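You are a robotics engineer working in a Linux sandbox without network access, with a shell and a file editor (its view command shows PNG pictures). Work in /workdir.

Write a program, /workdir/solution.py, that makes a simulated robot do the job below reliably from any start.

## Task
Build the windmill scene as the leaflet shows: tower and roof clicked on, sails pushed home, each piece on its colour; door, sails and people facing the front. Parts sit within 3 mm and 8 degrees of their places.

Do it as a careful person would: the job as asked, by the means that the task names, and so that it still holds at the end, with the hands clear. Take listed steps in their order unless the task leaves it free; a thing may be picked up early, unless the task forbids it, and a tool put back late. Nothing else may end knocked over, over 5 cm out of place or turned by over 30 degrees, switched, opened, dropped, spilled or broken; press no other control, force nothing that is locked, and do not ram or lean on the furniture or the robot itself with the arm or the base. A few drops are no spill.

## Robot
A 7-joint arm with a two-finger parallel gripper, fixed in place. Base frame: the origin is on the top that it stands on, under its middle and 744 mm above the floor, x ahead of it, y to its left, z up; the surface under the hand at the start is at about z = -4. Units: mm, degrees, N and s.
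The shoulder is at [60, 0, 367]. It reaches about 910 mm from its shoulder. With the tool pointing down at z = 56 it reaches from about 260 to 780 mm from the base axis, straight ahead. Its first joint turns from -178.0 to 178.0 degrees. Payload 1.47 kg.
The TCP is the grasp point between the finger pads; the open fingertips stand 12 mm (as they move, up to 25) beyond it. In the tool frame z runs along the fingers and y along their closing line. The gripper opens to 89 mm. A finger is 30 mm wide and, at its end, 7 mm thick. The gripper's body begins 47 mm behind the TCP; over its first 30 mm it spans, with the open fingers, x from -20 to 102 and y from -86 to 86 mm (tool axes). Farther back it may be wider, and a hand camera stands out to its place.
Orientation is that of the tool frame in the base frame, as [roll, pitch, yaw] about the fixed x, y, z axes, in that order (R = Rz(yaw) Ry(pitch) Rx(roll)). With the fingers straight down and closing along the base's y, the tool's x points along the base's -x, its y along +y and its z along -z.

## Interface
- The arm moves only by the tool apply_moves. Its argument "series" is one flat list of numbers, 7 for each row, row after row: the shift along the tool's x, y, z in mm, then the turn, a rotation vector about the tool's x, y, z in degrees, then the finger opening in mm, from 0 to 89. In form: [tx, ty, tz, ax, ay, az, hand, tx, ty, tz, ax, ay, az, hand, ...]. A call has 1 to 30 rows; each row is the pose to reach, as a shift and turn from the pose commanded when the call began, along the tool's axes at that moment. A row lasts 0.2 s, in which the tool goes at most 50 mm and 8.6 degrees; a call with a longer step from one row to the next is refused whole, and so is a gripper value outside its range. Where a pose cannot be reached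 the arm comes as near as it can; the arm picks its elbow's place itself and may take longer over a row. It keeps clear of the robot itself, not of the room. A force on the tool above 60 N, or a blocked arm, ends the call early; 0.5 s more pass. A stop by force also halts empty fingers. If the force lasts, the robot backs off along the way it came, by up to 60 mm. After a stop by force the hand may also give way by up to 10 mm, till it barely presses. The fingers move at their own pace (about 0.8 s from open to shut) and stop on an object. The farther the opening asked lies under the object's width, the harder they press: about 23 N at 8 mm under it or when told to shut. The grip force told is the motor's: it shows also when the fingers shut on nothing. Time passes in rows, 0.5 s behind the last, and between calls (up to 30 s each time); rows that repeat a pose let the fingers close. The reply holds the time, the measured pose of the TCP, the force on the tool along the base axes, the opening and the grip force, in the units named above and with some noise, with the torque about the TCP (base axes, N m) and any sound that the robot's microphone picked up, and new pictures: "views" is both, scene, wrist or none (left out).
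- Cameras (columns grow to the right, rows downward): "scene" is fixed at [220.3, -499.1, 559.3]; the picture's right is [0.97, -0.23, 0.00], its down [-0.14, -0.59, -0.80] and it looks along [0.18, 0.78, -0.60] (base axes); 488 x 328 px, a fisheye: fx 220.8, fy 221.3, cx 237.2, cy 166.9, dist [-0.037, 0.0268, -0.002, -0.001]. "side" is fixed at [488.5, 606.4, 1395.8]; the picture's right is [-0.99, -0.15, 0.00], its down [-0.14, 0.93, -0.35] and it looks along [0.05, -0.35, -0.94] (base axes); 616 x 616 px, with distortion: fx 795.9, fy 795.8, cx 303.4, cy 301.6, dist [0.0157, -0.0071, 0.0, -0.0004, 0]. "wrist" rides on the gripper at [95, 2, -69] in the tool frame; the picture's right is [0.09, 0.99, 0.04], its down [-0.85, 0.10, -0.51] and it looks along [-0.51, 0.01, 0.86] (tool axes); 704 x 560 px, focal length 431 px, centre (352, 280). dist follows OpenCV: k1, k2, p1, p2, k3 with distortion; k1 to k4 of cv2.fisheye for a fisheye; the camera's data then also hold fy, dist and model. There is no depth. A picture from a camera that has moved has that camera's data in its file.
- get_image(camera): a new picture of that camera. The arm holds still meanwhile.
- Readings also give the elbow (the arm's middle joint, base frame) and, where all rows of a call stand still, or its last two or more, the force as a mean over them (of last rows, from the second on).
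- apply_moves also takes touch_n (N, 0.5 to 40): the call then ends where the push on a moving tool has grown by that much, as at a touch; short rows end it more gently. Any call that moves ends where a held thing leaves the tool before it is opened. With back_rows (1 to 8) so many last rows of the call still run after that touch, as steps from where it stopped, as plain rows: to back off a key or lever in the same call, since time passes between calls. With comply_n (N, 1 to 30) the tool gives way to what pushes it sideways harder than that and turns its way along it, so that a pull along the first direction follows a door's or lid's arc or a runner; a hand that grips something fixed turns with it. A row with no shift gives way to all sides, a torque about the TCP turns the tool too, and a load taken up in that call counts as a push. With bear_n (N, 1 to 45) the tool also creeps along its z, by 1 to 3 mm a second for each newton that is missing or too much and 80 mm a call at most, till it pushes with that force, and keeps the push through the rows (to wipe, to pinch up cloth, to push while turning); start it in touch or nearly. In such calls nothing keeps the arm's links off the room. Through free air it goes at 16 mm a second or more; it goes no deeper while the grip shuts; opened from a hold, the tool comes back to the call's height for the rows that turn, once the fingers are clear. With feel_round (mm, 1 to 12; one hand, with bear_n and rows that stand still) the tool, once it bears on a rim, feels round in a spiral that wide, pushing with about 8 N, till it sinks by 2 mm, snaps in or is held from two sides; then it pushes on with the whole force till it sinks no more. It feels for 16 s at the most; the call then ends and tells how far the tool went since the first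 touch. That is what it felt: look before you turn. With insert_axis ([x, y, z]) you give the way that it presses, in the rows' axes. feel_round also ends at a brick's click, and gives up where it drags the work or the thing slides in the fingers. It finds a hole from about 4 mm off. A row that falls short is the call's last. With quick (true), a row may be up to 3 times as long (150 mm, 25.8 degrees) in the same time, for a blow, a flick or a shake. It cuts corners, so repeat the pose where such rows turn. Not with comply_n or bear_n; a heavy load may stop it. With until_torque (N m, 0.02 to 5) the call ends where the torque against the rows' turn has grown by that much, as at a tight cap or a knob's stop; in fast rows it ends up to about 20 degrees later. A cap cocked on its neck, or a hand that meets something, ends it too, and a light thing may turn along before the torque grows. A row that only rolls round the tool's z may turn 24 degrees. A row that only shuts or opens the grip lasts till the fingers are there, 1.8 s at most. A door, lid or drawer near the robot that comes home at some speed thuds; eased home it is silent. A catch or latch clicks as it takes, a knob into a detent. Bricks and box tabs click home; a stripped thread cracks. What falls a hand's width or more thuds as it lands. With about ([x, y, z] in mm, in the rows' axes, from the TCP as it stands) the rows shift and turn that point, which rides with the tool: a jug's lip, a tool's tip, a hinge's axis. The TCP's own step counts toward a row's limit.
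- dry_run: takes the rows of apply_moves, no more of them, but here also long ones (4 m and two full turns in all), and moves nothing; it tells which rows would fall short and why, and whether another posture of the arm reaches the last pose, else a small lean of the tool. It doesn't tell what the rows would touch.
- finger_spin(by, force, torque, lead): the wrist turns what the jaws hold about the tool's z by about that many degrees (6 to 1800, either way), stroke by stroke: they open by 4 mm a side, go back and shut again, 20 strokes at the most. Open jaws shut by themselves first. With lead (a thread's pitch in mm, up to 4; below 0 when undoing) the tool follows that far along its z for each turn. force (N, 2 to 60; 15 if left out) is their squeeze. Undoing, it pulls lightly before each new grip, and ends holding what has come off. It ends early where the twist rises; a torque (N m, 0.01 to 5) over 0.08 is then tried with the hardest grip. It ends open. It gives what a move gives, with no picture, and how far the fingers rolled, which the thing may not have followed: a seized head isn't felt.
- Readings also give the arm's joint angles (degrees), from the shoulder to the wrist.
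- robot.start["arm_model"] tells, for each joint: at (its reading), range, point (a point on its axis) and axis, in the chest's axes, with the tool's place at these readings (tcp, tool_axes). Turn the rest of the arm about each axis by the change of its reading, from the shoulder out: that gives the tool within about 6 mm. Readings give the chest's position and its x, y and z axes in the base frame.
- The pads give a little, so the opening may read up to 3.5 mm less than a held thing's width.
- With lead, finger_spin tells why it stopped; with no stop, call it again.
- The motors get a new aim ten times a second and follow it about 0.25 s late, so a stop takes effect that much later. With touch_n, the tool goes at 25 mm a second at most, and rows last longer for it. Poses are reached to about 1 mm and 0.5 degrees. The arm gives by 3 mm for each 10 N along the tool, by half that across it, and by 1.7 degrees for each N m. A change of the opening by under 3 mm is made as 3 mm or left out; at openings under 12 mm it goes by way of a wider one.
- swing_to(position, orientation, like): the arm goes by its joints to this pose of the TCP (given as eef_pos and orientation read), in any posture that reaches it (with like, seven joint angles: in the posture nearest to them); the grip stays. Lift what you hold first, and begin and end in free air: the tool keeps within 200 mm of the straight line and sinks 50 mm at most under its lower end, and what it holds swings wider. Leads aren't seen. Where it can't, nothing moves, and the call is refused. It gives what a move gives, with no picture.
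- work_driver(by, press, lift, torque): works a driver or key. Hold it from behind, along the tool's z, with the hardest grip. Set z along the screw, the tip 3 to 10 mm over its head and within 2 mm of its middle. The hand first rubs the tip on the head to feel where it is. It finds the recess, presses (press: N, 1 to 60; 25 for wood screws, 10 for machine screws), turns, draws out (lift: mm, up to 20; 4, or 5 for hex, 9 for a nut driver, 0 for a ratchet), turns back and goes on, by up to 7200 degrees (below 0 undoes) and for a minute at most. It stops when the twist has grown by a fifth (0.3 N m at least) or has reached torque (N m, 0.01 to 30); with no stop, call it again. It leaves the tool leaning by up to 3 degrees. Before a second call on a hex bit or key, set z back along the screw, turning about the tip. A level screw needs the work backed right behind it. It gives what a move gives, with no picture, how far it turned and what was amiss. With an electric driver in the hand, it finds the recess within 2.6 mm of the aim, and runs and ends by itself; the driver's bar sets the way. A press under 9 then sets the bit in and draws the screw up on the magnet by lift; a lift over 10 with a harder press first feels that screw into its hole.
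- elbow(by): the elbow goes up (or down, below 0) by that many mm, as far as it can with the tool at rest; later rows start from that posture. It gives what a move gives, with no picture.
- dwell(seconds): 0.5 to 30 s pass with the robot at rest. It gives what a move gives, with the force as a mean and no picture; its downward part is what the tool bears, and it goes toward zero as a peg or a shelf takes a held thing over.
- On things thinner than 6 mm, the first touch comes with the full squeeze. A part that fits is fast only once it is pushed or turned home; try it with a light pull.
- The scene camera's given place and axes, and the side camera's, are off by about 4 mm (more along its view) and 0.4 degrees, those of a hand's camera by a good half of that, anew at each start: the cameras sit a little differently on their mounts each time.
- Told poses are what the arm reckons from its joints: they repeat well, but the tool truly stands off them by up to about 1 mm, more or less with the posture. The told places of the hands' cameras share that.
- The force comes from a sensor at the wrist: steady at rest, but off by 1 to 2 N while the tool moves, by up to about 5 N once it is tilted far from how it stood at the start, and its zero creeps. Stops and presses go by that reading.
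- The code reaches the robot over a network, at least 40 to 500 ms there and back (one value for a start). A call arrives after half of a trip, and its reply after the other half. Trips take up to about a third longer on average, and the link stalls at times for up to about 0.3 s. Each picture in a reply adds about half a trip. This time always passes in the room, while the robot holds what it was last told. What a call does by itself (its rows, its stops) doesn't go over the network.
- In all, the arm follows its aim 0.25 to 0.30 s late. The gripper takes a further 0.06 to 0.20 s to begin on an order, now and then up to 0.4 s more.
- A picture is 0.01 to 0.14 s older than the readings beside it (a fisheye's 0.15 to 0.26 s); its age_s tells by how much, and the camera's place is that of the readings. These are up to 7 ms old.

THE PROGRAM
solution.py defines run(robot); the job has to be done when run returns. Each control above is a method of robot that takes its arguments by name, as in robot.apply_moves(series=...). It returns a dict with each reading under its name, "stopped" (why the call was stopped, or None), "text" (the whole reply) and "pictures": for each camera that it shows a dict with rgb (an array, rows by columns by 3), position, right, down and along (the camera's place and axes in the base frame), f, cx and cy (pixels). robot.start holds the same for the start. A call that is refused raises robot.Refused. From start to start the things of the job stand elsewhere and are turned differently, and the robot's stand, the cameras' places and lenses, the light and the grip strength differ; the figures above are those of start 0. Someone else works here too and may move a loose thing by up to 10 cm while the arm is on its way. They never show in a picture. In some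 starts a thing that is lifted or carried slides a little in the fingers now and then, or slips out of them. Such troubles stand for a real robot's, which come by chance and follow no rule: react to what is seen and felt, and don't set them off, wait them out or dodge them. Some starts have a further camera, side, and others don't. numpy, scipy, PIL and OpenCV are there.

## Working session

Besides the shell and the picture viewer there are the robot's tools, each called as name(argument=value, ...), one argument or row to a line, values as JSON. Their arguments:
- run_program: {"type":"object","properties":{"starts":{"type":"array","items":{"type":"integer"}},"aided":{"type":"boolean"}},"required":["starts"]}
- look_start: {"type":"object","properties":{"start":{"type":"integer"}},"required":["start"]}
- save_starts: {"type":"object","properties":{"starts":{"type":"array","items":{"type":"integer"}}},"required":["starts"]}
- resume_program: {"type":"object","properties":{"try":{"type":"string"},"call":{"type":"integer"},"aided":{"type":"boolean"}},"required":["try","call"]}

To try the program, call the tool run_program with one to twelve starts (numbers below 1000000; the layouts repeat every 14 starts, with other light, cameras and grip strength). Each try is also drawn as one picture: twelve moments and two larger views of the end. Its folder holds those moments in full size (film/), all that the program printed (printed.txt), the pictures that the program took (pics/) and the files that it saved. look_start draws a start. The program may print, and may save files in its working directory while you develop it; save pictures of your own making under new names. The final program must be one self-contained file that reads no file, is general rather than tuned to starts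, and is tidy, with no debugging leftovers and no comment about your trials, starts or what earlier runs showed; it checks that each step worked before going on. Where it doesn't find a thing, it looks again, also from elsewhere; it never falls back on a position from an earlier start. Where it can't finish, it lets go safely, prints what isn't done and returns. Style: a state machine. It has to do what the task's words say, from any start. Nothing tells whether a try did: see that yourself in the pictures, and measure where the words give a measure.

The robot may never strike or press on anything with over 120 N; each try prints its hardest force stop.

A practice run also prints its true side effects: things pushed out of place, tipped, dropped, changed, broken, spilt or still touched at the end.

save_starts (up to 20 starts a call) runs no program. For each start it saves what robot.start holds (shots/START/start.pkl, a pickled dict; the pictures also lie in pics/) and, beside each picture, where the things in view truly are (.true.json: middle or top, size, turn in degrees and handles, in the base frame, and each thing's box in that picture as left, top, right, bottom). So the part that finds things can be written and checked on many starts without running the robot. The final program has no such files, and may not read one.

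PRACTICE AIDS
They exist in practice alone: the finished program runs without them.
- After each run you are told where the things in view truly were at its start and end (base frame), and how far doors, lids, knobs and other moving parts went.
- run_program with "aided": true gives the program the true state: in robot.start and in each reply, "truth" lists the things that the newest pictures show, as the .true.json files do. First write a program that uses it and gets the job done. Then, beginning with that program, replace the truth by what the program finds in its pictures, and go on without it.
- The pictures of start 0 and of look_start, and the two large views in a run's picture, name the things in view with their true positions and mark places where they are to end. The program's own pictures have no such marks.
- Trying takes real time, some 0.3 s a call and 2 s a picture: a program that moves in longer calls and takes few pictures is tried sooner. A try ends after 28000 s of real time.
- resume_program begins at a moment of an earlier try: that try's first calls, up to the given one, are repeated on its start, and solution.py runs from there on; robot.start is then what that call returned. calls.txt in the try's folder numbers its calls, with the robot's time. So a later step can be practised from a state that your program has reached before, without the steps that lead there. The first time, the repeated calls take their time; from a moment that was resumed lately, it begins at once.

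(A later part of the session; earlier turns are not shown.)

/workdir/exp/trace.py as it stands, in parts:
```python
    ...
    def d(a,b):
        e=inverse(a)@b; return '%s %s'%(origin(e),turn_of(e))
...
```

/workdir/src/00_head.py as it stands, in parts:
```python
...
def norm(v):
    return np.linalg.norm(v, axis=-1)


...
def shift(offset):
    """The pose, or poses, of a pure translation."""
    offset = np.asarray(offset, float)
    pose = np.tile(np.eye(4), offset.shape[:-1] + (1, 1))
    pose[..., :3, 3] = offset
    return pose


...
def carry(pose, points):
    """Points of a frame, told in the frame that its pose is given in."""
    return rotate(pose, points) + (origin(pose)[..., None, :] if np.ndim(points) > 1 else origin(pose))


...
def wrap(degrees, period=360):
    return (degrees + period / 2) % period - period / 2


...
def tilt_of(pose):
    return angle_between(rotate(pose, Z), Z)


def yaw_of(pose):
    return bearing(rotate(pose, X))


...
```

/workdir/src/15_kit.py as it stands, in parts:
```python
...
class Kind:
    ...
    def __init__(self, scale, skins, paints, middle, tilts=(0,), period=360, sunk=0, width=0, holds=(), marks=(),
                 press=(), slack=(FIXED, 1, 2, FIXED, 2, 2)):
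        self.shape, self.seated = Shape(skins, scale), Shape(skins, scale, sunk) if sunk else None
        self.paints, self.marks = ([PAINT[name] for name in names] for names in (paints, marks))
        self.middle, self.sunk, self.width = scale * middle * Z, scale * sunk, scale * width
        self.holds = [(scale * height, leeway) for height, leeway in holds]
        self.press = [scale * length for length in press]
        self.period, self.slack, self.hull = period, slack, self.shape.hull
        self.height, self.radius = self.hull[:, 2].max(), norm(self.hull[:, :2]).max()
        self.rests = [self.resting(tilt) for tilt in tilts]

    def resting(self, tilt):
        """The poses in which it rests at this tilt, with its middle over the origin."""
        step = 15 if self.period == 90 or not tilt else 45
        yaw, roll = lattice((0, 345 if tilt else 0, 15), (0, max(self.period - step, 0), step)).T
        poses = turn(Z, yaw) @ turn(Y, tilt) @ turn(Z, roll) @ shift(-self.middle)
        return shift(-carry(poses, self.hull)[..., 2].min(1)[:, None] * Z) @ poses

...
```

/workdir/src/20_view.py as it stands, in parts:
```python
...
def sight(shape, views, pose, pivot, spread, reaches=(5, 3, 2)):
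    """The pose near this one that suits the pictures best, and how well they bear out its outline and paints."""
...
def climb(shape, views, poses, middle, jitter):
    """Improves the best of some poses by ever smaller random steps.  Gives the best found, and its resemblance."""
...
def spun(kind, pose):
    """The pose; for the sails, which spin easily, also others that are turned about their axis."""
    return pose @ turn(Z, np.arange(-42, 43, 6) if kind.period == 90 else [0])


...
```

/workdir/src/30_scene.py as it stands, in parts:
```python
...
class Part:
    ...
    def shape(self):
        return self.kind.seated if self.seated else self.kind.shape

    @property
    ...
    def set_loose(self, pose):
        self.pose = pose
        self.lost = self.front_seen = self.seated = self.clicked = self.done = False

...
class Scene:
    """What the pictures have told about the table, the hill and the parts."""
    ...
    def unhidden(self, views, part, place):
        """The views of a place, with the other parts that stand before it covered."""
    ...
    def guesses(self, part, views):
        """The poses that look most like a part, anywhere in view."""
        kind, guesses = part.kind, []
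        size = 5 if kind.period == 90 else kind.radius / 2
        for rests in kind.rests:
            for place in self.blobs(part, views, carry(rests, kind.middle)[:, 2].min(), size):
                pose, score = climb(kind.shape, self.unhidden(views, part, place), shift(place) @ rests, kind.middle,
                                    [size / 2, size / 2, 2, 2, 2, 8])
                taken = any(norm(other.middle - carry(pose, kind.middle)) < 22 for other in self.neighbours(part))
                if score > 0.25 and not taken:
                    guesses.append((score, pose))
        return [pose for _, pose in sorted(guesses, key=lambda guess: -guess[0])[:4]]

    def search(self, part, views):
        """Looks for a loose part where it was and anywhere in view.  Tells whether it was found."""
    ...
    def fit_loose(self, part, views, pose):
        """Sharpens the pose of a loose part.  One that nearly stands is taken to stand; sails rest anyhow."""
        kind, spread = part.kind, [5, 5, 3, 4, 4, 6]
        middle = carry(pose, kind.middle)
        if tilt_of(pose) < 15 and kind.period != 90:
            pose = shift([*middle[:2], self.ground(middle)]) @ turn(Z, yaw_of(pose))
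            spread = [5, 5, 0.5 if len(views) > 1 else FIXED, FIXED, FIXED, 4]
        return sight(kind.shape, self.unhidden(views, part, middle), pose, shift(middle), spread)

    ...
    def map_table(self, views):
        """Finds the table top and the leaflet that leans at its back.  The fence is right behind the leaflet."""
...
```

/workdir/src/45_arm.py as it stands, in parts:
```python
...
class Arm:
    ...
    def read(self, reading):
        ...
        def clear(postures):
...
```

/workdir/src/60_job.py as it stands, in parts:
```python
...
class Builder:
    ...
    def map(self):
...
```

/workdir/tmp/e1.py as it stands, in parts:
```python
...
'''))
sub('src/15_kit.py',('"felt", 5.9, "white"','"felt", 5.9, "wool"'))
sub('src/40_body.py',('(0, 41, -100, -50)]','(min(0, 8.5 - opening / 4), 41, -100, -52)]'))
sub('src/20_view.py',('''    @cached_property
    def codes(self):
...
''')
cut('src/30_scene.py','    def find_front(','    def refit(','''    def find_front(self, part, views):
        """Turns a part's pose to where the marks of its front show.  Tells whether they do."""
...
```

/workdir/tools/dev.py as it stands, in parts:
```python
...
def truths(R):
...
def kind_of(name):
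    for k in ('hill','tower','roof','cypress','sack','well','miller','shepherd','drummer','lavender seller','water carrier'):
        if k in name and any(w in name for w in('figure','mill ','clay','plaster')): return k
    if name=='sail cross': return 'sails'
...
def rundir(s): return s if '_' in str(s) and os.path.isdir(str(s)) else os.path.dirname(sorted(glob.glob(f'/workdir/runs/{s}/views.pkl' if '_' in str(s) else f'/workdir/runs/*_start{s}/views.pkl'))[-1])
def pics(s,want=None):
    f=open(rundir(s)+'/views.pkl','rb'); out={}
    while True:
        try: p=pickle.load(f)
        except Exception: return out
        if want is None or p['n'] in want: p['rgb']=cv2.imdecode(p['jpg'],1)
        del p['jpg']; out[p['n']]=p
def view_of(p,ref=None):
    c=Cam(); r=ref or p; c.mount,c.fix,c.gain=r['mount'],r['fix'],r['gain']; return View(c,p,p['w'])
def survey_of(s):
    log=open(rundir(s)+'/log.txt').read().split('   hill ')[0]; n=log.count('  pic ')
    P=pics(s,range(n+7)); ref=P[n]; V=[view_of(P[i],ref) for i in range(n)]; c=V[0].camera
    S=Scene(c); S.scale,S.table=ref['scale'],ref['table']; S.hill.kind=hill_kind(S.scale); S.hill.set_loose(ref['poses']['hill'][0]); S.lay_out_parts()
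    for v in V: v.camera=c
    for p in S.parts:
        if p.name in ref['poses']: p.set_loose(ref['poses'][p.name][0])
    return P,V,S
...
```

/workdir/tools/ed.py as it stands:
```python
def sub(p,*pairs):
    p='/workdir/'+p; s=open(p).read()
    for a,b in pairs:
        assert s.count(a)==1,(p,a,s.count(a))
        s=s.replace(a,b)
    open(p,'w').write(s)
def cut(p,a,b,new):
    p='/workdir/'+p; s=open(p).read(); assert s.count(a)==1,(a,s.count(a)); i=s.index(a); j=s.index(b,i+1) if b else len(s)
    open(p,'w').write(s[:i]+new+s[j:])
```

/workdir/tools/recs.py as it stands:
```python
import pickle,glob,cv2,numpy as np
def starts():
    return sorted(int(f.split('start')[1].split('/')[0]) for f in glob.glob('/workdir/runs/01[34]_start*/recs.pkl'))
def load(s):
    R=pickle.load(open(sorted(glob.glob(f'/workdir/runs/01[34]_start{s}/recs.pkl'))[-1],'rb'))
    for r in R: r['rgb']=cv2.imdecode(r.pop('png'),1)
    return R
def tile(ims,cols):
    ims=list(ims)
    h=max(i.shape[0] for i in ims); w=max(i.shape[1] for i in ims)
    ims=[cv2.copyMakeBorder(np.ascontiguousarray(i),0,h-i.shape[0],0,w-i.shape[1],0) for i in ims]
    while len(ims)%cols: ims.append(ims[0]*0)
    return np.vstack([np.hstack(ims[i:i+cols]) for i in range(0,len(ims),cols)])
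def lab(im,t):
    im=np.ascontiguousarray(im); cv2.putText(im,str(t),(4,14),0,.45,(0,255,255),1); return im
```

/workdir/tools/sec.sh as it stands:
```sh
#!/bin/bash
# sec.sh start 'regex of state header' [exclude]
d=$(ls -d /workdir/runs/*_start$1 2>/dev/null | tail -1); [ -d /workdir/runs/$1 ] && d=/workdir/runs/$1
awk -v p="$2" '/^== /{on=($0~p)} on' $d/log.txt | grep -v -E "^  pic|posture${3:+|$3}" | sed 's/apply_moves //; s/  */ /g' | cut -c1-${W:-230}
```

```bash
cd /workdir && grep -n -E "== (INSPECT|SEARCH) sails" -A8 runs/019_start65/log.txt | grep -v posture | cut -c1-200 | head -60; grep "search sails" runs/019_start*/log.txt | cut -c1-200
```

```text
194:== INSPECT sails call 225 t 315 cpu 24
195-  pic 51 call 227 [589.5 415.4 162.6] az 140 el 32
196-  pic 52 call 230 [732.9 167.1 162.7] az -80 el 32
197-   search sails 2 False [0.19, 0.17, 0.18, 0.15, 0.25] [706.6 316.9  66.7]  ERR [-1.3 -2.   6.4] yaw 0.1 tilt 0.4/0
198-   LOST sails inspect
199:== SEARCH sails call 230 t 322 cpu 25
200-  pic 53 call 234 [ -18.4 -463.6  457.4] az -102 el 71
201-  pic 54 call 236 [ 297.5 -406.5  457.2] az -63 el 71
202-  pic 55 call 238 [ 502.8 -158.   457.8] az -22 el 71
203-  pic 56 call 240 [501.  163.6 457.1] az 17 el 71
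204-  pic 57 call 242 [293.3 408.8 458.2] az 57 el 71
205-  pic 58 call 244 [254.3 345.7 444.6] az -86 el 61
206-  pic 59 call 246 [401.7 201.1 443.8] az -116 el 61
--
216:== INSPECT sails call 256 t 357 cpu 27
217-  pic 65 call 260 [680.7 166.8 158.6] az -100 el 32
218-  pic 66 call 263 [590.2 416.3 158.5] az 140 el 32
219-   search sails 2 False [0.19, 0.29, 0.14, 0.17, 0.42] [706.9 317.7  62.6]  ERR [-1.2 -1.2  2.3] yaw 0.5 tilt 0.3/0
220-   LOST sails inspect
221:== SEARCH sails call 263 t 367 cpu 28
222-  pic 67 call 268 [  57.6 -470.7  458.3] az -94 el 71
223-  pic 68 call 270 [ 359.1 -362.8  458.1] az -53 el 71
224-  pic 69 call 272 [522.3 -85.  457.8] az -14 el 71
225-  pic 70 call 274 [470.  232.1 457.7] az 26 el 71
226-  pic 71 call 276 [224.4 440.8 457.6] az 66 el 71
227-  pic 72 call 278 [196.1 372.8 444.3] az -77 el 61
228-  pic 73 call 280 [363.5 255.2 443.9] az -107 el 61
--
238:== INSPECT sails call 290 t 397 cpu 30
239-  pic 79 call 294 [681.2 166.9 156.9] az -100 el 32
240-  pic 80 call 297 [589.8 416.2 157. ] az 140 el 32
241-   search sails 2 False [0.35, 0.22, 0.16, 0.15, 0.41] [707.3 317.8  61.2]  ERR [-1.  -0.4  0.9] yaw 0.4 tilt 1.9/0
242-   LOST sails inspect
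243:== SEARCH sails call 297 t 406 cpu 32
244-  pic 81 call 302 [ -31.6 -461.8  457.9] az -104 el 71
245-  pic 82 call 304 [ 285.  -414.4  457.7] az -65 el 71
246-  pic 83 call 306 [ 498.5 -172.   457.9] az -25 el 71
247-  pic 84 call 308 [506.6 150.4 457.6] az 16 el 71
248-  pic 85 call 310 [304.8 402.4 457.7] az 56 el 71
249-  pic 86 call 312 [265.2 338.9 444.1] az -88 el 60
250-  pic 87 call 314 [406.6 192.  444.1] az -118 el 61
--
260:== INSPECT sails call 324 t 434 cpu 33
261-  pic 93 call 329 [681.2 167.1 157.5] az -100 el 32
262-  pic 94 call 332 [591.2 416.6 158.2] az 140 el 32
263-   search sails 2 False [0.22, 0.29, 0.17, 0.16, 0.42] [707.9 317.9  61.7]  ERR [-0.1 -1.   1.3] yaw 0.5 tilt 0.2/0
264-   LOST sails inspect
265:== SEARCH sails call 332 t 444 cpu 35
266-  pic 95 call 337 [   6.4 -467.4  457.7] az -99 el 71
267-  pic 96 call 339 [ 317.6 -394.3  457.5] az -59 el 71
268-  pic 97 call 341 [ 510.6 -135.9  457.5] az -20 el 71
269-  pic 98 call 343 [493.4 185.6 457.4] az 20 el 71
270-  pic 99 call 345 [272.1 420.4 457.1] az 60 el 71
271-  pic 100 call 347 [237.  354.  444.7] az -84 el 61
272-  pic 101 call 349 [389.5 220.6 444.5] az -114 el 61
runs/019_start58/log.txt:   search sails 12 True [0.55, 0.32, 0.24, 0.23] [ 736.5 -419.9   58.3]  ERR [ 4.7 -1.5  0.8] yaw 0.9 tilt 1.4/1
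runs/019_start58/log.txt:   search sails 2 True [0.52, 0.23, 0.21, 0.13, 0.5] [ 734.9 -418.    55.8]  ERR [ 2.9  0.1 -1.8] yaw 0.6 tilt 0.3/1
runs/019_start59/log.txt:   search sails 12 True [0.62, 0.62, 0.37, 0.17] [795.9 290.5  46.8]  ERR [-0.8 -0.7  2.3] yaw 4.0 tilt 35.5/36
runs/019_start59/log.txt:   search sails 2 True [0.52, 0.22, 0.17, 0.17, 0.52] [796.5 290.9  45. ]  ERR [-0.3 -0.5  0.5] yaw 0.7 tilt 35.9/36
runs/019_start60/log.txt:   search sails 12 True [0.6, 0.32, 0.34, 0.19] [695.5 244.6  58.3]  ERR [ 1.6  0.7 -5.5] yaw -0.3 tilt 0.4/0
runs/019_start60/log.txt:   search sails 2 True [0.45, 0.2, 0.2, 0.2, 0.21] [694.1 244.7  63.9]  ERR [-0.2  0.3  0.1] yaw 0.7 tilt 1.2/0
runs/019_start61/log.txt:   search sails 12 True [0.64, 0.36, 0.13, 0.25] [804.5 323.6  62.2]  ERR [-0.4 -0.4  4. ] yaw 0.3 tilt 0.3/0
runs/019_start61/log.txt:   search sails 2 True [0.58, 0.25, 0.26, 0.22, 0.57] [805.1 324.   58.8]  ERR [ 0.2 -0.   0.5] yaw 0.5 tilt 0.1/0
runs/019_start62/log.txt:   search sails 12 True [0.6, 0.33, 0.17, 0.2] [510.4 648.4  68.6]  ERR [-0.7 -0.5  2.1] yaw 0.5 tilt 0.5/0
runs/019_start62/log.txt:   search sails 2 True [0.53, 0.22, 0.17, 0.07, 0.53] [510.6 649.1  66.3]  ERR [-0.3  0.1 -0.3] yaw 0.9 tilt 0.2/0
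runs/019_start63/log.txt:   search sails 12 True [0.53, 0.4, 0.21, 0.12] [403.4 657.4  68.5]  ERR [-0.6 -1.3  2.7] yaw 0.4 tilt 0.7/0
runs/019_start63/log.txt:   search sails 2 True [0.47, 0.24, 0.17, 0.17, 0.47] [403.9 657.9  68.6]  ERR [-0.  -1.1  2.7] yaw 0.4 tilt 0.1/0
runs/019_start64/log.txt:   search sails 12 True [0.59, 0.41, 0.15, 0.14] [530.  602.2  45.2]  ERR [1.9 0.7 2.3] yaw 0.5 tilt 35.4/36
runs/019_start64/log.txt:   search sails 2 True [0.51, 0.19, 0.24, 0.2, 0.49] [529.1 602.1  43.1]  ERR [0.9 0.3 0.3] yaw 3.7 tilt 35.7/36
runs/019_start65/log.txt:   search sails 12 True [0.51, 0.36, 0.23, 0.25] [706.6 316.9  66.4]  ERR [-1.3 -2.   6.2] yaw 0.1 tilt 0.4/0
runs/019_start65/log.txt:   search sails 2 False [0.19, 0.17, 0.18, 0.15, 0.25] [706.6 316.9  66.7]  ERR [-1.3 -2.   6.4] yaw 0.1 tilt 0.4/0
runs/019_start65/log.txt:   search sails 12 True [0.48, 0.18, 0.3, 0.19, 0.49] [706.9 317.7  62.6]  ERR [-1.2 -1.2  2.3] yaw 0.5 tilt 0.3/0
runs/019_start65/log.txt:   search sails 2 False [0.19, 0.29, 0.14, 0.17, 0.42] [706.9 317.7  62.6]  ERR [-1.2 -1.2  2.3] yaw 0.5 tilt 0.3/0
runs/019_start65/log.txt:   search sails 12 True [0.43, 0.27, 0.17, 0.17, 0.44] [707.3 317.8  61.2]  ERR [-1.  -0.4  0.9] yaw 0.4 tilt 1.9/0
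runs/019_start65/log.txt:   search sails 2 False [0.35, 0.22, 0.16, 0.15, 0.41] [707.3 317.8  61.2]  ERR [-1.  -0.4  0.9] yaw 0.4 tilt 1.9/0
runs/019_start65/log.txt:   search sails 12 True [0.48, 0.29, 0.27, 0.18, 0.48] [707.9 317.9  61.7]  ERR [-0.1 -1.   1.3] yaw 0.5 tilt 0.2/0
runs/019_start65/log.txt:   search sails 2 False [0.22, 0.29, 0.17, 0.16, 0.42] [707.9 317.9  61.7]  ERR [-0.1 -1.   1.3] yaw 0.5 tilt 0.2/0
runs/019_start65/log.txt:   search sails 12 True [0.47, 0.32, 0.18, 0.18, 0.47] [707.6 317.8  62.2]  ERR [-0.5 -1.1  1.9] yaw 0.6 tilt 0.5/0
```

```bash
cd /workdir/tools && cat show.py; python show.py 65 51 52 65 66 part=sails size=500 next
```

```text
# show.py run pics... [part=name] [size=N] [next] [plain]: overlay of known poses; with part: crop
from dev import *
a=sys.argv[2:]; o=dict(x.split('=') for x in a if '=' in x); ns=[n for x in a if x[0].isdigit() for n in (range(int(x.split('-')[0]),int(x.split('-')[-1])+1))]
P=pics(sys.argv[1],ns); last=P[max(P)]; K=part_kinds(last['scale']); K['hill']=hill_kind(last['scale']); ims=[]
for n in ns:
    p=P[n]; v=view_of(p,last); q=P.get(n+1,p) if 'next' in a else p; poses=dict(q['poses'])
    if p['load'] is not None: poses[p['part']]=(v.tool@(p['load'] if q['load'] is None else q['load']),False)
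    if 'part' in o:
        nm=p['part'] if o['part']=='' else [k for k in K if k.startswith(o['part'])][0]; pose,seated=poses.get(nm) or p['poses'][nm]
        im=overlay(v,K[nm].seated if seated else K[nm].shape,inverse(v.pose)@pose,size=int(o.get('size',300)),draw='plain' not in a)
    else:
        im=np.ascontiguousarray((255*np.clip((v.rgb*v.camera.gain)[:,:,::-1]/255,0,1)**.7).astype(np.uint8))
        for nm,(pose,seated) in poses.items():
            sh=K[nm].seated if seated else K[nm].shape; fr=inverse(v.pose)@pose; pts=carry(fr,sh.edges.middle[sh.outline_seen(origin(inverse(fr)))[0]])
            if 'plain' not in a:
                for px in v.pixels(pts[v.shows(pts)]): cv2.circle(im,(int(px[0]*8),int(px[1]*8)),4,(0,255,255),-1,cv2.LINE_AA,3)
        k=int(o.get('size',480))/im.shape[1]; im=cv2.resize(im[::-1,::-1],None,fx=k,fy=k,interpolation=cv2.INTER_AREA)
    ims.append(lab(im,n))
cv2.imwrite('/workdir/tmp/a.png',tile(ims,min(len(ims),int(o.get('cols',1500//ims[0].shape[1])))))
```

View /workdir/tmp/a.png

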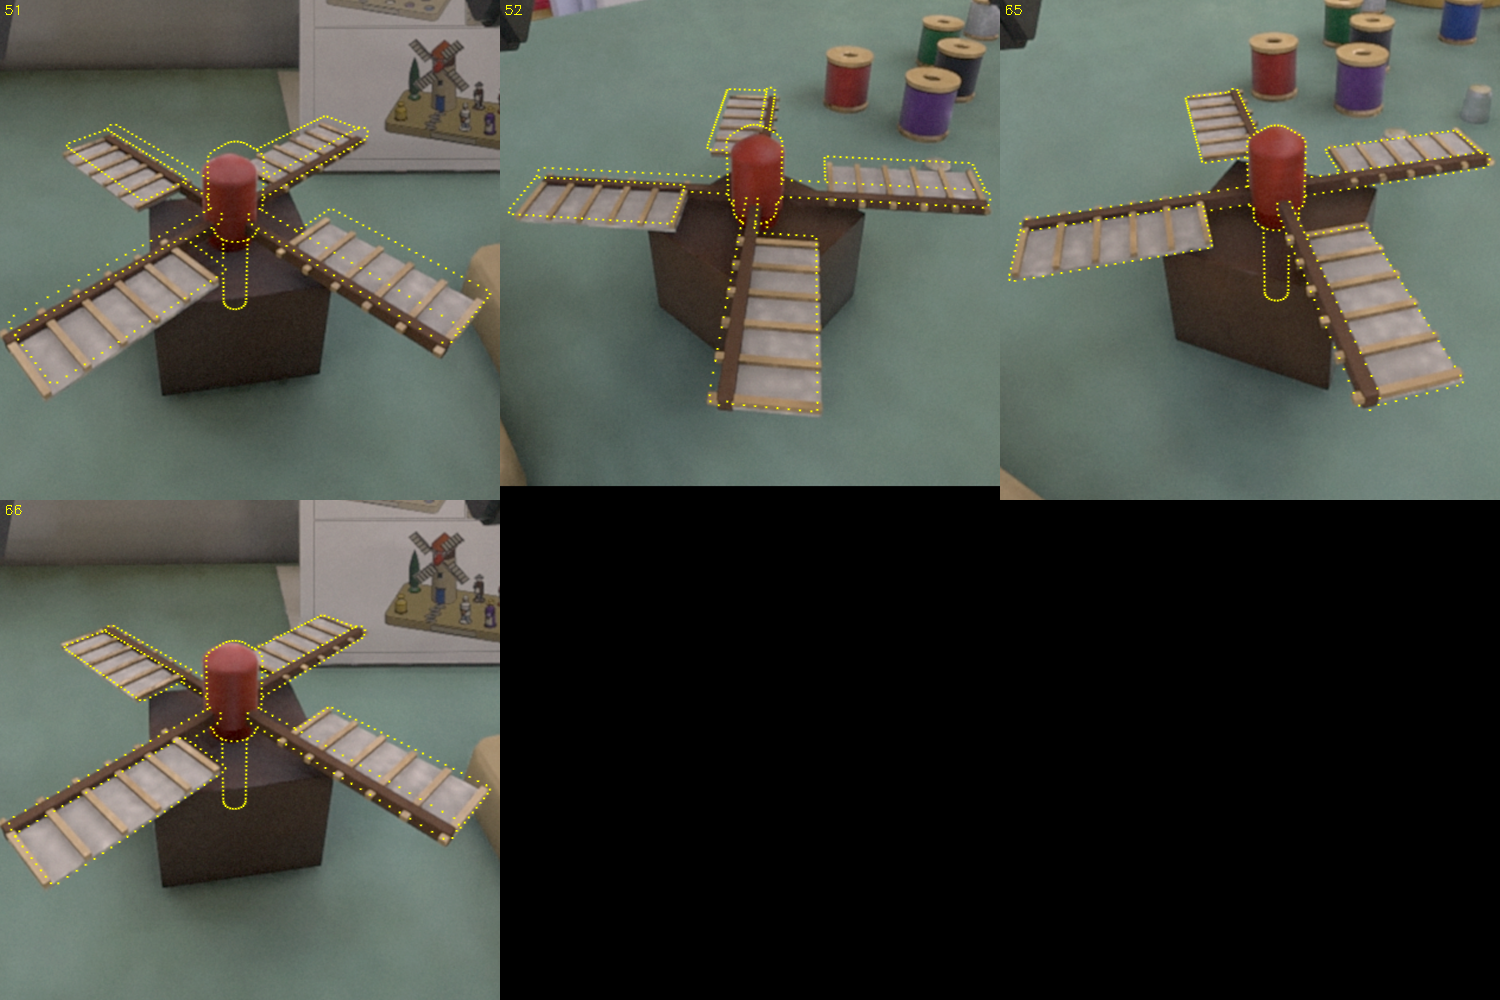

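```bash
cd /workdir && cat > tools/stat.py <<'E'
import re,sys,glob,collections,numpy as np
np.set_printoptions(suppress=True,precision=2,linewidth=200)
D=collections.defaultdict(list)
for f in [f for a in sys.argv[1:] for f in sorted(glob.glob(f'/workdir/runs/{a}_*/log.txt'))]:
    s=f.split('start')[1].split('/')[0]
    for l in open(f):
        m=re.match(r'\s+search (\D+) (\d+) (\w+) \[([^\]]*)\]',l)
        if m and m[4]: D['search%s'%('S' if int(m[2])>6 else 'C'),m[1]].append((max(map(float,m[4].split(','))),s))
        m=re.match(r'\s+(confirm_place|measure_load|refit) (\D+) (\d+) q ([\d.]+)',l)
        if m: D[m[1],m[2]].append((float(m[4]),s))
        m=re.match(r'\s+measure_seated (\D+) (\d+) (\w+) ([\d.]+)',l)
        if m: D['seated'+m[2],m[1]].append((float(m[4]),s))
for w in sorted({k[0] for k in D}):
    print(w,' '.join('%s %s~%.2f|'%(k[1].replace('left ','l').replace('right ','r')[:4],'%.2f(%s)'%sorted(v)[0],np.median([a for a,_ in v])) for k,v in D.items() if k[0]==w))
E
python tools/stat.py 019; grep -h "SITS" runs/019_*/log.txt | grep -E "sails|False" | cut -c1-100; for s in 58 59 60 61 62 63 64 65; do grep "^== " runs/019_start$s/log.txt | awk '{print $2}' | sort | uniq -c | awk '{printf "%s:%s ",$2,$1}'; echo; done
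```

```text
confirm_place towe 0.51(60)~0.70| roof 0.67(63)~0.73| sail 0.42(60)~0.53| lcyp 0.67(60)~0.80| rcyp 0.71(58)~0.74| drum 0.60(65)~0.68| shep 0.64(65)~0.71| sack 0.47(63)~0.62| well 0.58(65)~0.66| wate 0.55(65)~0.63| lave 0.60(61)~0.76| mill 0.52(58)~0.57|
measure_load towe 0.11(65)~0.44| roof 0.43(62)~0.54| sail 0.16(58)~0.39| lcyp 0.32(60)~0.57| rcyp 0.48(64)~0.57| drum 0.33(61)~0.59| shep 0.39(58)~0.50| sack 0.29(58)~0.39| well 0.26(65)~0.43| wate 0.42(61)~0.55| lave 0.42(62)~0.57| mill 0.28(65)~0.52|
refit hill 0.40(62)~0.61| towe 0.00(58)~0.45| roof 0.00(58)~0.59|
searchC towe 0.43(59)~0.63| roof 0.61(63)~0.73| sail 0.25(65)~0.47| lcyp 0.75(58)~0.82| rcyp 0.71(60)~0.77| drum 0.61(59)~0.66| shep 0.61(65)~0.68| sack 0.53(65)~0.64| well 0.58(60)~0.65| wate 0.55(63)~0.69| lave 0.64(65)~0.73| mill 0.56(58)~0.62|
searchS towe 0.48(60)~0.70| roof 0.58(63)~0.72| sail 0.44(65)~0.54| lcyp 0.69(63)~0.76| rcyp 0.62(60)~0.72| drum 0.56(61)~0.59| shep 0.61(63)~0.68| sack 0.54(62)~0.58| well 0.52(65)~0.61| wate 0.44(59)~0.57| lave 0.65(65)~0.70| mill 0.44(58)~0.59|
seated2 towe 0.37(65)~0.51| roof 0.53(65)~0.66| sail 0.42(64)~0.50| lcyp 0.70(58)~0.77| rcyp 0.69(62)~0.76| drum 0.51(65)~0.59| shep 0.47(65)~0.58| sack 0.33(65)~0.43| well 0.49(65)~0.61| wate 0.58(59)~0.64| lave 0.57(63)~0.66| mill 0.30(59)~0.59|
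seated4 towe 0.39(61)~0.49| roof 0.48(65)~0.66| sail 0.46(60)~0.49| lcyp 0.65(58)~0.73| rcyp 0.65(63)~0.73| drum 0.54(65)~0.64| shep 0.54(65)~0.61| sack 0.37(65)~0.51| well 0.43(65)~0.59| wate 0.55(58)~0.59| lave 0.56(65)~0.66| mill 0.48(65)~0.64|
   SITS sails True [ 0.5 -0.3 -0.3] [1.6 0.3 1.7]
   SITS sails False [ 1.7 -1.4  0.9] [2.6 1.9 9.8]
   SITS sails False [ 1.7 -1.2  0.3] [2.2 2.  9.3]
   SITS sails False [-0.5 -0.2 -0.3] [  1.9  -0.6 -10.9]
   SITS sails True [-0.5 -0.  -0.2] [ 1.6 -0.6 -0. ]
   SITS sails True [-1.2 -0.7 -0.2] [ 1.9 -1.6  0.1]
   SITS sails True [0.6 0.7 0.1] [-0.4  1.6 -0.2]
   SITS miller False [ 1.2  1.3 -2.1] [-1.1 -0.7 -2.2]
   SITS sails True [ 0.8  0.2 -0.1] [-0.2  2.1 -0.1]
   SITS sails True [-0.2 -0.5  0.1] [ 1.5 -0.5  0.2]
   SITS water carrier False [-1.  -0.4  1.1] [  0.2  -0.3 -10. ]
   SITS sails True [-1.4 -1.   0. ] [ 1.9 -1.6  3.7]
   SITS sails False [0.8 1.1 3.6] [-1.9  0.4  1.9]
   SITS sails True [-0.   0.7 -0.2] [-1.7  0.4  0.4]
   SITS lavender seller False [ 0.5 -1.3  0.6] [-0.1  0.  -7.3]
   SITS sails True [ 1.   0.6 -0.4] [-0.7  1.5  0.9]
   SITS sails True [ 0.8  0.2 -0.1] [-0.7  1.8 -0.4]
   SITS sails True [ 1.1  2.3 -0.3] [-2.9  1.9 -1.4]
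   SITS sails True [0.7 1.  0.3] [-0.9  1.7 -3. ]
   SITS sails False [ 1.1 -0.4 -0.9] [ 1.   1.8 -8.9]
   SITS sails False [0.9 0.3 0.3] [-0.2  1.8 -8.9]
   SITS sails True [1.  0.6 1.3] [-0.   1.7 -1.4]
   SITS sails True [1.3 1.  0.2] [-0.2  2.1 -1.5]
   SITS sails True [ 0.5 -0.6 -0.1] [1.6 0.6 3. ]
   SITS sails False [-0.3 -1.1 -0.4] [2.5 0.4 9. ]
   SITS sails False [ 0.  -0.5 -0.2] [ 1.8 -0.1  9.1]
   SITS sails True [ 0.3 -0.6 -0.1] [ 1.7  0.1 -2.6]
   SITS sails True [-0.5 -0.9 -0.2] [ 1.6 -0.4 -3.1]
CHECK:17 FINISH:1 INSPECT:14 MAP:1 PARK:1 PICK:15 PRESS:2 RECOVER:1 REVIEW:2 SEARCH:1 SEAT:14 
CHECK:15 FINISH:1 INSPECT:15 MAP:1 PARK:1 PICK:15 PRESS:2 RECOVER:2 REVIEW:1 SEARCH:1 SEAT:13 
CHECK:15 FINISH:1 INSPECT:15 MAP:1 PARK:1 PICK:16 PRESS:2 RECOVER:2 REVIEW:1 SEARCH:1 SEAT:13 
CHECK:16 FINISH:1 INSPECT:14 MAP:1 PARK:1 PICK:15 PRESS:2 RECOVER:1 REVIEW:1 SEARCH:1 SEAT:14 
CHECK:14 FINISH:1 INSPECT:13 MAP:1 PARK:1 PICK:13 PRESS:2 REVIEW:1 SEAT:12 
CHECK:16 FINISH:1 INSPECT:16 MAP:1 PARK:3 PICK:16 PRESS:2 RECOVER:1 REVIEW:2 SEARCH:1 SEAT:13 
CHECK:16 FINISH:1 INSPECT:14 MAP:1 PARK:1 PICK:15 PRESS:2 RECOVER:1 REVIEW:2 SEARCH:1 SEAT:13 
CHECK:13 FINISH:1 INSPECT:17 MAP:1 PARK:2 PICK:13 PRESS:2 REVIEW:1 SEARCH:4 SEAT:11 
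```

```bash
cd /workdir/tools && cat > t25.py <<'E'
from dev import *
for s in sys.argv[1:]:
    P=pics(s,[]); last=None; print('##',s)
    for n,p in P.items():
        if not p['poses'].get('sails',(0,0))[1]: continue
        for t in p['truth'] or []:
            if t['name']=='sail cross':
                key=(t['yaw'],t['tilt'])
                if last is None or abs(key[0]-last[0])>0.6: print(n,p['part'],p['load'] is not None,{k:v for k,v in t.items() if k in('centre','yaw','tilt')},end='; '); last=key
    print()
E
python t25.py 58 63 64 62 | cut -c1-2500
```

```text
## 58
61 sails False {'centre': [543.0, -326.0, 134.0], 'yaw': -87.0, 'tilt': 92}; 68 left cypress False {'centre': [547.0, -325.0, 134.0], 'yaw': -86.0, 'tilt': 92}; 138 sails False {'centre': [545.0, -327.0, 134.0], 'yaw': -88.0, 'tilt': 92}; 
## 63
70 sails False {'centre': [121.0, 465.0, 155.0], 'yaw': 149.0, 'tilt': 92}; 77 left cypress False {'centre': [121.0, 465.0, 155.0], 'yaw': 150.0, 'tilt': 92}; 84 right cypress False {'centre': [121.0, 465.0, 155.0], 'yaw': 167.0, 'tilt': 92}; 109 sack False {'centre': [121.0, 464.0, 155.0], 'yaw': 168.0, 'tilt': 92}; 152 sails False {'centre': [120.0, 463.0, 155.0], 'yaw': 127.0, 'tilt': 92}; 
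## 64
63 sails False {'centre': [386.0, 392.0, 139.0], 'yaw': 120.0, 'tilt': 92}; 70 left cypress False {'centre': [386.0, 392.0, 139.0], 'yaw': 118.0, 'tilt': 92}; 77 right cypress False {'centre': [386.0, 392.0, 139.0], 'yaw': 115.0, 'tilt': 92}; 84 drummer False {'centre': [386.0, 392.0, 139.0], 'yaw': 113.0, 'tilt': 92}; 91 shepherd False {'centre': [386.0, 392.0, 139.0], 'yaw': 111.0, 'tilt': 92}; 98 sack False {'centre': [386.0, 392.0, 139.0], 'yaw': 108.0, 'tilt': 92}; 105 well False {'centre': [386.0, 392.0, 139.0], 'yaw': 106.0, 'tilt': 92}; 112 water carrier False {'centre': [386.0, 393.0, 139.0], 'yaw': 103.0, 'tilt': 92}; 119 lavender seller False {'centre': [386.0, 393.0, 139.0], 'yaw': 101.0, 'tilt': 92}; 126 miller False {'centre': [386.0, 393.0, 139.0], 'yaw': 100.0, 'tilt': 92}; 138 sails False {'centre': [386.0, 392.0, 139.0], 'yaw': -124.0, 'tilt': 92}; 
## 62
50 sails False {'centre': [272.0, 346.0, 150.0], 'yaw': 173.0, 'tilt': 92}; 89 sack False {'centre': [272.0, 346.0, 150.0], 'yaw': 174.0, 'tilt': 92}; 
```

```bash
cd /workdir/tools && cat >> dev.py <<'E'
def sections(s,pat):
    import re; out=[]
    for sec in open(rundir(s)+'/log.txt').read().split('\n== ')[1:]:
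        if re.match(pat,sec): out.append((sec.split(' call')[0],[int(x) for x in re.findall(r'  pic (\d+)',sec)]))
    return out
def set_from(S,p):
    for q in (S.hill,*S.parts):
        if q.name in p['poses']: q.set_loose(p['poses'][q.name][0]); q.seated=p['poses'][q.name][1]
        else: q.pose=None
def err(part,pose,T):
    h=part.kind.hull; mid=carry(pose,(h.max(0)+h.min(0))/2); c=[t for t in T or [] if kind_of(t['name'])==part.name.replace('left ','').replace('right ','')]
    if not c: return '?'
    t=min(c,key=lambda t:norm(mid-t['centre'])); return '%s y%.1f t%.0f/%s'%(np.round(mid-t['centre'],1),wrap(yaw_of(pose)-t['yaw'],part.kind.period),tilt_of(pose),t['tilt'])
E
cat > t26.py <<'E'
from dev import *
name=sys.argv[1]
for s in sys.argv[2:]:
    P,V,S=survey_of(s); S.map_table(V); part=[p for p in S.parts if p.name==name][0]; Q=[]
    f=Scene.fit_loose
    def g(*a):
        r=f(S,*a); Q.append(round(float(r.quality),2)); return r
    S.fit_loose=g
    part.pose=None; r=S.search(part,V); line='%s S %s %s'%(s,sorted(Q)[::-1][:3],err(part,part.pose,truths([P[i] for i in range(len(V))])) if r else None)
    for head,ns in sections(s,'INSPECT '+name)[:2]:
        if len(ns)<2: continue
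        Q.clear(); PP=pics(s,ns[:2]); set_from(S,PP[ns[0]]); W=[view_of(PP[n]) for n in ns[:2]]
        r=S.search(part,W); line+=' | C %s %s'%(Q,err(part,part.pose,PP[ns[1]]['truth']))
    print(line)
E
python - <<'E'
import os; os.chdir('/workdir'); import sys; sys.path.insert(0,'tools')
from ed import *
sub('src/30_scene.py',('''        return self.kind.seated if self.seated else self.kind.shape
''','''        """What shows of it: not what is in its seat, nor the axle of sails that rest on it."""
        return self.kind.seated if self.seated or self.kind.spins else self.kind.shape
'''),
('size = 5 if kind.period == 90 else','size = 5 if kind.spins else'),
('climb(kind.shape, self.unhidden','climb(part.shape, self.unhidden'),
('and kind.period != 90:','and not kind.spins:'),
('return sight(kind.shape, self.unhidden(views, part, middle), pose, shift(middle), spread)','return sight(part.shape, self.unhidden(views, part, middle), pose, shift(middle), spread)'))
sub('src/20_view.py',('if kind.period == 90 else','if kind.spins else'))
sub('src/15_kit.py',('self.period, self.slack, self.hull = period, slack, self.shape.hull','self.period, self.spins, self.slack, self.hull = period, period == 90, slack, self.shape.hull'),('15 if self.period == 90 or','15 if self.spins or'))
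E
(python t26.py sails 65 60 63 59 57 > ../tmp/o1 &  python t26.py sails 58 64 52 53 54 >../tmp/o2; wait); cat ../tmp/o1 ../tmp/o2
```

```text
65 S [0.54, 0.34, 0.18] [-1.3 -2.   6.1] y0.1 t0/0 | C [0.17, 0.24, 0.15, 0.29, 0.27] [-1.3 -2.   6.2] y0.1 t0/0 | C [0.2, 0.43, 0.21, 0.1, 0.45] [-0.6 -0.1  1.4] y0.4 t0/0
60 S [0.61, 0.41, 0.34] [ 1.6  0.7 -5.6] y-0.3 t0/0 | C [0.32, 0.17, 0.17, 0.2, 0.2] [ 1.6  0.7 -5.5] y-0.3 t0/0
63 S [0.53, 0.35, 0.22] [-0.6 -1.3  2.8] y0.4 t1/0 | C [0.46, 0.18, 0.17, 0.18, 0.46] [ 0.  -1.1  2.8] y0.4 t0/0
59 S [0.67, 0.38, 0.22] [-0.7 -0.6  2.2] y4.0 t35/36 | C [0.21, 0.36, 0.15, 0.16, 0.61] [-0.2 -0.7  0.7] y3.8 t36/36
57 S [0.69, 0.48, 0.27] [-0.8  0.2 -0.1] y0.2 t1/0 | C [0.58, 0.24, 0.2, 0.15, 0.58] [-1.1 -0.4  0.4] y0.4 t0/0 | C [0.44, 0.24, 0.3, 0.27, 0.54] [-0.3 -0.9  0.8] y0.1 t46/47
58 S [0.63, 0.62, 0.4] [ 4.2 -1.3  1.3] y0.8 t1/1 | C [0.23, 0.52, 0.21, 0.16, 0.51] [ 2.7  0.4 -1.4] y0.8 t1/1
64 S [0.61, 0.2, 0.19] [2.1 0.9 2. ] y3.3 t35/36 | C [0.57, 0.26, 0.2, 0.18, 0.56] [0.9 0.5 0.3] y1.2 t36/36
52 S [0.69, 0.43, 0.26] [ 3.3  1.  -2.8] y0.1 t1/0 | C [0.24, 0.19, 0.16, 0.23, 0.52] [ 2.1  0.6 -1.2] y0.1 t0/0 | C [0.27, 0.62, 0.27, 0.28, 0.58] [ 0.4 -0.5 -0.9] y-0.1 t0/0
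53 S [0.53, 0.23, 0.22] [-1.3  0.6 -3.3] y4.4 t36/36 | C [0.28, 0.19, 0.61, 0.21, 0.57] [-0.3 -0.6 -1. ] y0.2 t36/36
54 S [0.61, 0.38, 0.3] [0.4 0.3 1.4] y-0.5 t0/0
```

```bash
cd /workdir/tools && python - <<'E'
import os; os.chdir('/workdir'); import sys; sys.path.insert(0,'tools')
from ed import *
sub('src/30_scene.py',('return sight(part.shape, self.unhidden(views, part, middle), pose, shift(middle), spread)',
'''views = self.unhidden(views, part, middle)
        return max((sight(part.shape, views, pose, shift(middle), spread, reaches)
                    for reaches in ((5, 3, 2), (18, 12, 8, 5, 3, 2))), key=quality_of)'''))
E
(python t26.py sails 65 60 63 59 57 > ../tmp/o1 &  python t26.py sails 58 64 52 53 54 >../tmp/o2; wait); cat ../tmp/o1 ../tmp/o2; python - <<'E'
from dev import *
print(sections('63','INSPECT sails'),sections('58','INSPECT sails'))
E
```

```text
65 S [0.54, 0.36, 0.18] [-1.3 -2.   6.1] y0.1 t0/0 | C [0.19, 0.24, 0.21, 0.44, 0.44] [-0.6 -0.2  1.3] y0.4 t0/0 | C [0.2, 0.45, 0.24, 0.13, 0.45] [-0.6 -0.1  1.4] y0.4 t0/0
60 S [0.66, 0.61, 0.61] [ 1.6  0.7 -5.5] y-0.3 t0/0 | C [0.57, 0.17, 0.17, 0.2, 0.56] [ 0.4 -0.8  0.8] y-0.2 t0/0
63 S [0.58, 0.53, 0.22] [-0.5 -1.5  3. ] y0.2 t1/0 | C [0.46, 0.2, 0.17, 0.18, 0.46] [ 0.  -1.1  2.8] y0.4 t0/0
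59 S [0.67, 0.67, 0.24] [-0.7 -0.6  2.2] y4.0 t35/36 | C [0.21, 0.54, 0.15, 0.16, 0.61] [-0.2 -0.7  0.7] y3.8 t36/36
57 S [0.69, 0.48, 0.44] [-0.8  0.2 -0. ] y0.2 t1/0 | C [0.58, 0.27, 0.2, 0.17, 0.58] [-1.1 -0.4  0.4] y0.4 t0/0 | C [0.44, 0.24, 0.3, 0.28, 0.6] [-0.5 -0.5  1.1] y0.0 t47/47
58 S [0.63, 0.62, 0.58] [ 4.2 -1.3  1.3] y0.8 t1/1 | C [0.25, 0.53, 0.26, 0.16, 0.53] [ 2.7  0.2 -1.6] y0.8 t0/1
64 S [0.61, 0.21, 0.2] [2.1 0.9 2. ] y3.3 t35/36 | C [0.57, 0.26, 0.2, 0.18, 0.56] [0.9 0.5 0.3] y1.2 t36/36
52 S [0.69, 0.46, 0.26] [ 3.3  1.1 -2.9] y0.0 t1/0 | C [0.24, 0.23, 0.23, 0.23, 0.54] [ 1.3  0.6 -1.2] y-0.0 t1/0 | C [0.27, 0.63, 0.27, 0.28, 0.58] [ 0.4 -0.5 -0.9] y-0.1 t0/0
53 S [0.53, 0.23, 0.22] [-1.3  0.6 -3.3] y4.4 t36/36 | C [0.3, 0.21, 0.61, 0.21, 0.57] [-0.3 -0.6 -1. ] y0.2 t36/36
54 S [0.66, 0.61, 0.6] [ 0.1 -0.5  2.1] y-0.3 t1/0
[('INSPECT sails', [64, 65])] [('INSPECT sails', [55, 56])]
```

```bash
cd /workdir && tools/sec.sh 58 '(PICK|SEAT|CHECK) left' 'off ' | cut -c1-170; tools/sec.sh 63 '(PICK|SEAT|CHECK) left' 'off |refit'| cut -c1-170; grep -A1 "== PICK left" runs/019*/log.txt | grep "grip cost" | cut -c1-90
```

```text
== PICK left cypress call 287 t 389 cpu 27
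 grip cost 2.3 pitch 30 aside 7 h 22 spin 0 [-52.6 16. -6.7 131.1 -19.2 58.8 -24.8]
 confirm_place left cypress 1 q 0.74 [ 0.5 0.3 -0. ] [ 0. 0. -0.] ERR [ 1.6 -0.9 -2.6] yaw 0.0 tilt 0.0/0
 293 [38.2 0. 66.3 0. 0. -0. 37.1] at [187.0, -334.3, 51.5] F [-0.26, 0.0, 0.09] w 37.3 
 gripped 24.8 27.5 of 25.1
== SEAT left cypress call 296 t 400 cpu 28
 measure_load left cypress 1 q 0.64 [ 0. -0.1 -0.2] [ 0. 1.5 -0.3] ERR [ 1.4 -0.3 -1.8] yaw 0.0 tilt 1.6/0
 refit hill 1 q 0.80 [-0.2 -1.3 -0.3] [-0. 0. -0.] ERR [ 2.4 0. -1.6] yaw 0.2 tilt 0.0/0
 300 [33.3 -0.7 60.9 -0.1 1.5 -0.1 0. ] at [506.6, -402.6, 88.3] F [-0.14, -0.28, -0.45] w 24.8 
 measure_load left cypress 1 q 0.53 [-0. -0.1 0. ] [-0. -0.2 0. ] ERR [ 1.8 -0.2 -2.2] yaw 0.0 tilt 0.2/2
 refit hill 2 q 0.75 [0.2 0. 0.1] [-0. 0. 0.] ERR [ 2.4 0.2 -1.5] yaw 0.3 tilt 0.0/0
 302 [ 4.7 0.1 8.8 -0. -0.2 -0. 0. ] at [506.2, -402.6, 78.0] F [-0.3, -0.13, -0.12] w 24.8 
 303 [ 7.4 -0. 13.6 -0. -0. -0. 0. ] at [506.3, -402.1, 73.3] F [-0.5, 0.3, 0.1] w 24.8 stopped in row 7: touc 
 304 [0 0 0 0 0 0 0] at [509.6, -401.8, 68.6] F [-0.57, 0.56, 2.77] w 24.8 FEEL 
 305 [ 0. 0. 0. -0. 0. 0. 0.] at [509.9, -401.8, 68.6] F [-2.49, 0.08, 1.08] w 24.8 
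 306 [ 0.4 0.2 -0.2 -0. 0. 0. 0. ] at [509.8, -401.8, 68.5] F [-1.83, 0.05, 1.0] w 24.8 
 307 [ 0.2 0.1 -0.1 -0. 0. 0. 0. ] at [509.7, -401.8, 68.5] F [-1.62, 0.14, 2.06] w 24.8 
 308 [ 0.2 0.1 -0.1 -0. 0. 0. 0. ] at [509.7, -401.8, 68.5] F [-1.42, 0.16, 2.23] w 24.8 
 309 [ 0.2 0.1 -0.1 -0. 0. 0. 0. ] at [509.7, -401.8, 68.5] F [-1.34, 0.15, 2.28] w 24.8 
 310 [ 0.2 0.1 -0.1 -0. 0. 0. 0. ] at [508.7, -401.3, 68.6] F [-0.27, 0.04, 0.83] w 24.8 
 311 [ 0. 0. 0. -0. 0. 0. 37.1] at [509.8, -401.8, 68.8] F [-0.32, 0.06, 0.27] w 37.5 
 312 [-39.2 0.3 -79.8 -0.2 -1.5 -0.6 37.1] at [504.9, -401.9, 157.4] F [-1.0, -0.4, -0.1] w 37.5 
== CHECK left cypress call 312 t 439 cpu 29
 refit hill 2 q 0.68 [ 1. -0.7 0.4] [-0. 0. 0.5] ERR [ 1. 0.2 -1.1] yaw 0.7 tilt 0.0/0
 measure_seated left cypress 2 True 0.7 ERR [ 1.8 -0.1 -1.5] yaw 0.0 tilt 0.5/0
 SITS left cypress True [-0.3 0.3 1. ] [ 0.3 0.4 -0. ]
== PICK left cypress call 338 t 439 cpu 34
 grip cost 3.2 pitch 30 aside -9 h 22 spin -45 [-12. 22.4 5.4 120.6 14.7 63.9 22.1]
 confirm_place left cypress 1 q 0.71 [-0. -0.3 -0. ] [ 0. -0. -0.] ERR [ 0. -0. 2.5] yaw 0.0 tilt 0.0/0
 345 [38.3 -0. 66.3 -0. -0. 0. 40.8] at [453.0, 7.3, 52.6] F [0.65, 0.42, 1.11] w 40.9 
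 gripped 28.8 28.0 of 28.8
== SEAT left cypress call 348 t 451 cpu 35
 measure_load left cypress 1 q 0.62 [-0. -0.5 -0.2] [ 0. 1.2 -0. ] ERR [0. 0.2 2.7] yaw 0.0 tilt 1.2/0
 354 [33.9 -0.3 58.5 0. 1.2 0. 0. ] at [40.0, 530.0, 92.3] F [0.8, 0.84, -0.42] w 28.8 
 measure_load left cypress 1 q 0.57 [-0. 0. -0.1] [ 0. -0.1 -0.2] ERR [0.5 0.6 2.6] yaw 0.0 tilt 0.2/1
 356 [ 4.6 -0.1 8.7 -0. -0.1 -0. 0. ] at [40.4, 530.1, 83.0] F [0.98, 0.59, -0.37] w 28.8 
 357 [ 8.1 0. 14.7 -0. -0. -0. 0. ] at [39.6, 530.6, 71.7] F [0.9, 0.2, 1.0] w 28.8 stopped in row 13: tou 
 358 [ 0. 0. 0. -0. -0. -0. 0.] at [39.6, 530.6, 71.7] F [0.92, 0.29, 0.77] w 28.8 
 359 [ 0. 0. 0. -0. -0. -0. 40.8] at [39.6, 530.6, 71.7] F [0.86, 0.31, 0.65] w 40.9 
 360 [-42.6 0.5 -77.5 0. -1.1 0. 40.8] at [40.5, 530.1, 161.2] F [1.1, 0.6, 0.5] w 40.9 
== CHECK left cypress call 360 t 467 cpu 36
 no route 1 [88.3 48.2 4.6 73. -1.4 88.6 4.5] [ 99.6 4.9 -3.1 145.5 -78.5 14.3 -67.3]
 no route 2 [95.5 56.8 0.2 59.5 -5.9 93.5 -1.7] [ 99.6 4.9 -3.1 145.5 -78.5 14.3 -67.3]
 measure_seated left cypress 2 True 0.74 ERR [ 0.3 -2.3 1.2] yaw 0.0 tilt 1.4/0
 SITS left cypress True [-0.6 1.6 -0. ] [-0.7 -1.1 -0. ]
runs/019_start58/log.txt-   grip cost 2.3 pitch 30 aside 7 h 22 spin 0 [-52.6  16.   -6.7 
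runs/019_start59/log.txt-   grip cost 4.0 pitch 8 aside 2 h 28 spin -15 [-20.    0.2  -1.4
runs/019_start60/log.txt-   grip cost 1.8 pitch 30 aside 8 h 22 spin -45 [-21.8 -10.6   0.
runs/019_start61/log.txt-   grip cost 1.6 pitch 30 aside 7 h 22 spin 0 [ -5.   17.6  -3.7 
runs/019_start62/log.txt-   grip cost 1.8 pitch 30 aside 7 h 22 spin 15 [ -3.2  23.9   0.2
runs/019_start63/log.txt-   grip cost 3.2 pitch 30 aside -9 h 22 spin -45 [-12.   22.4   5
runs/019_start64/log.txt-   grip cost 2.5 pitch 17 aside -9 h 22 spin 45 [ 24.6 -11.3  -1.
runs/019_start65/log.txt-   grip cost 1.8 pitch 30 aside 8 h 22 spin -15 [-23.2  17.6  -1.
```

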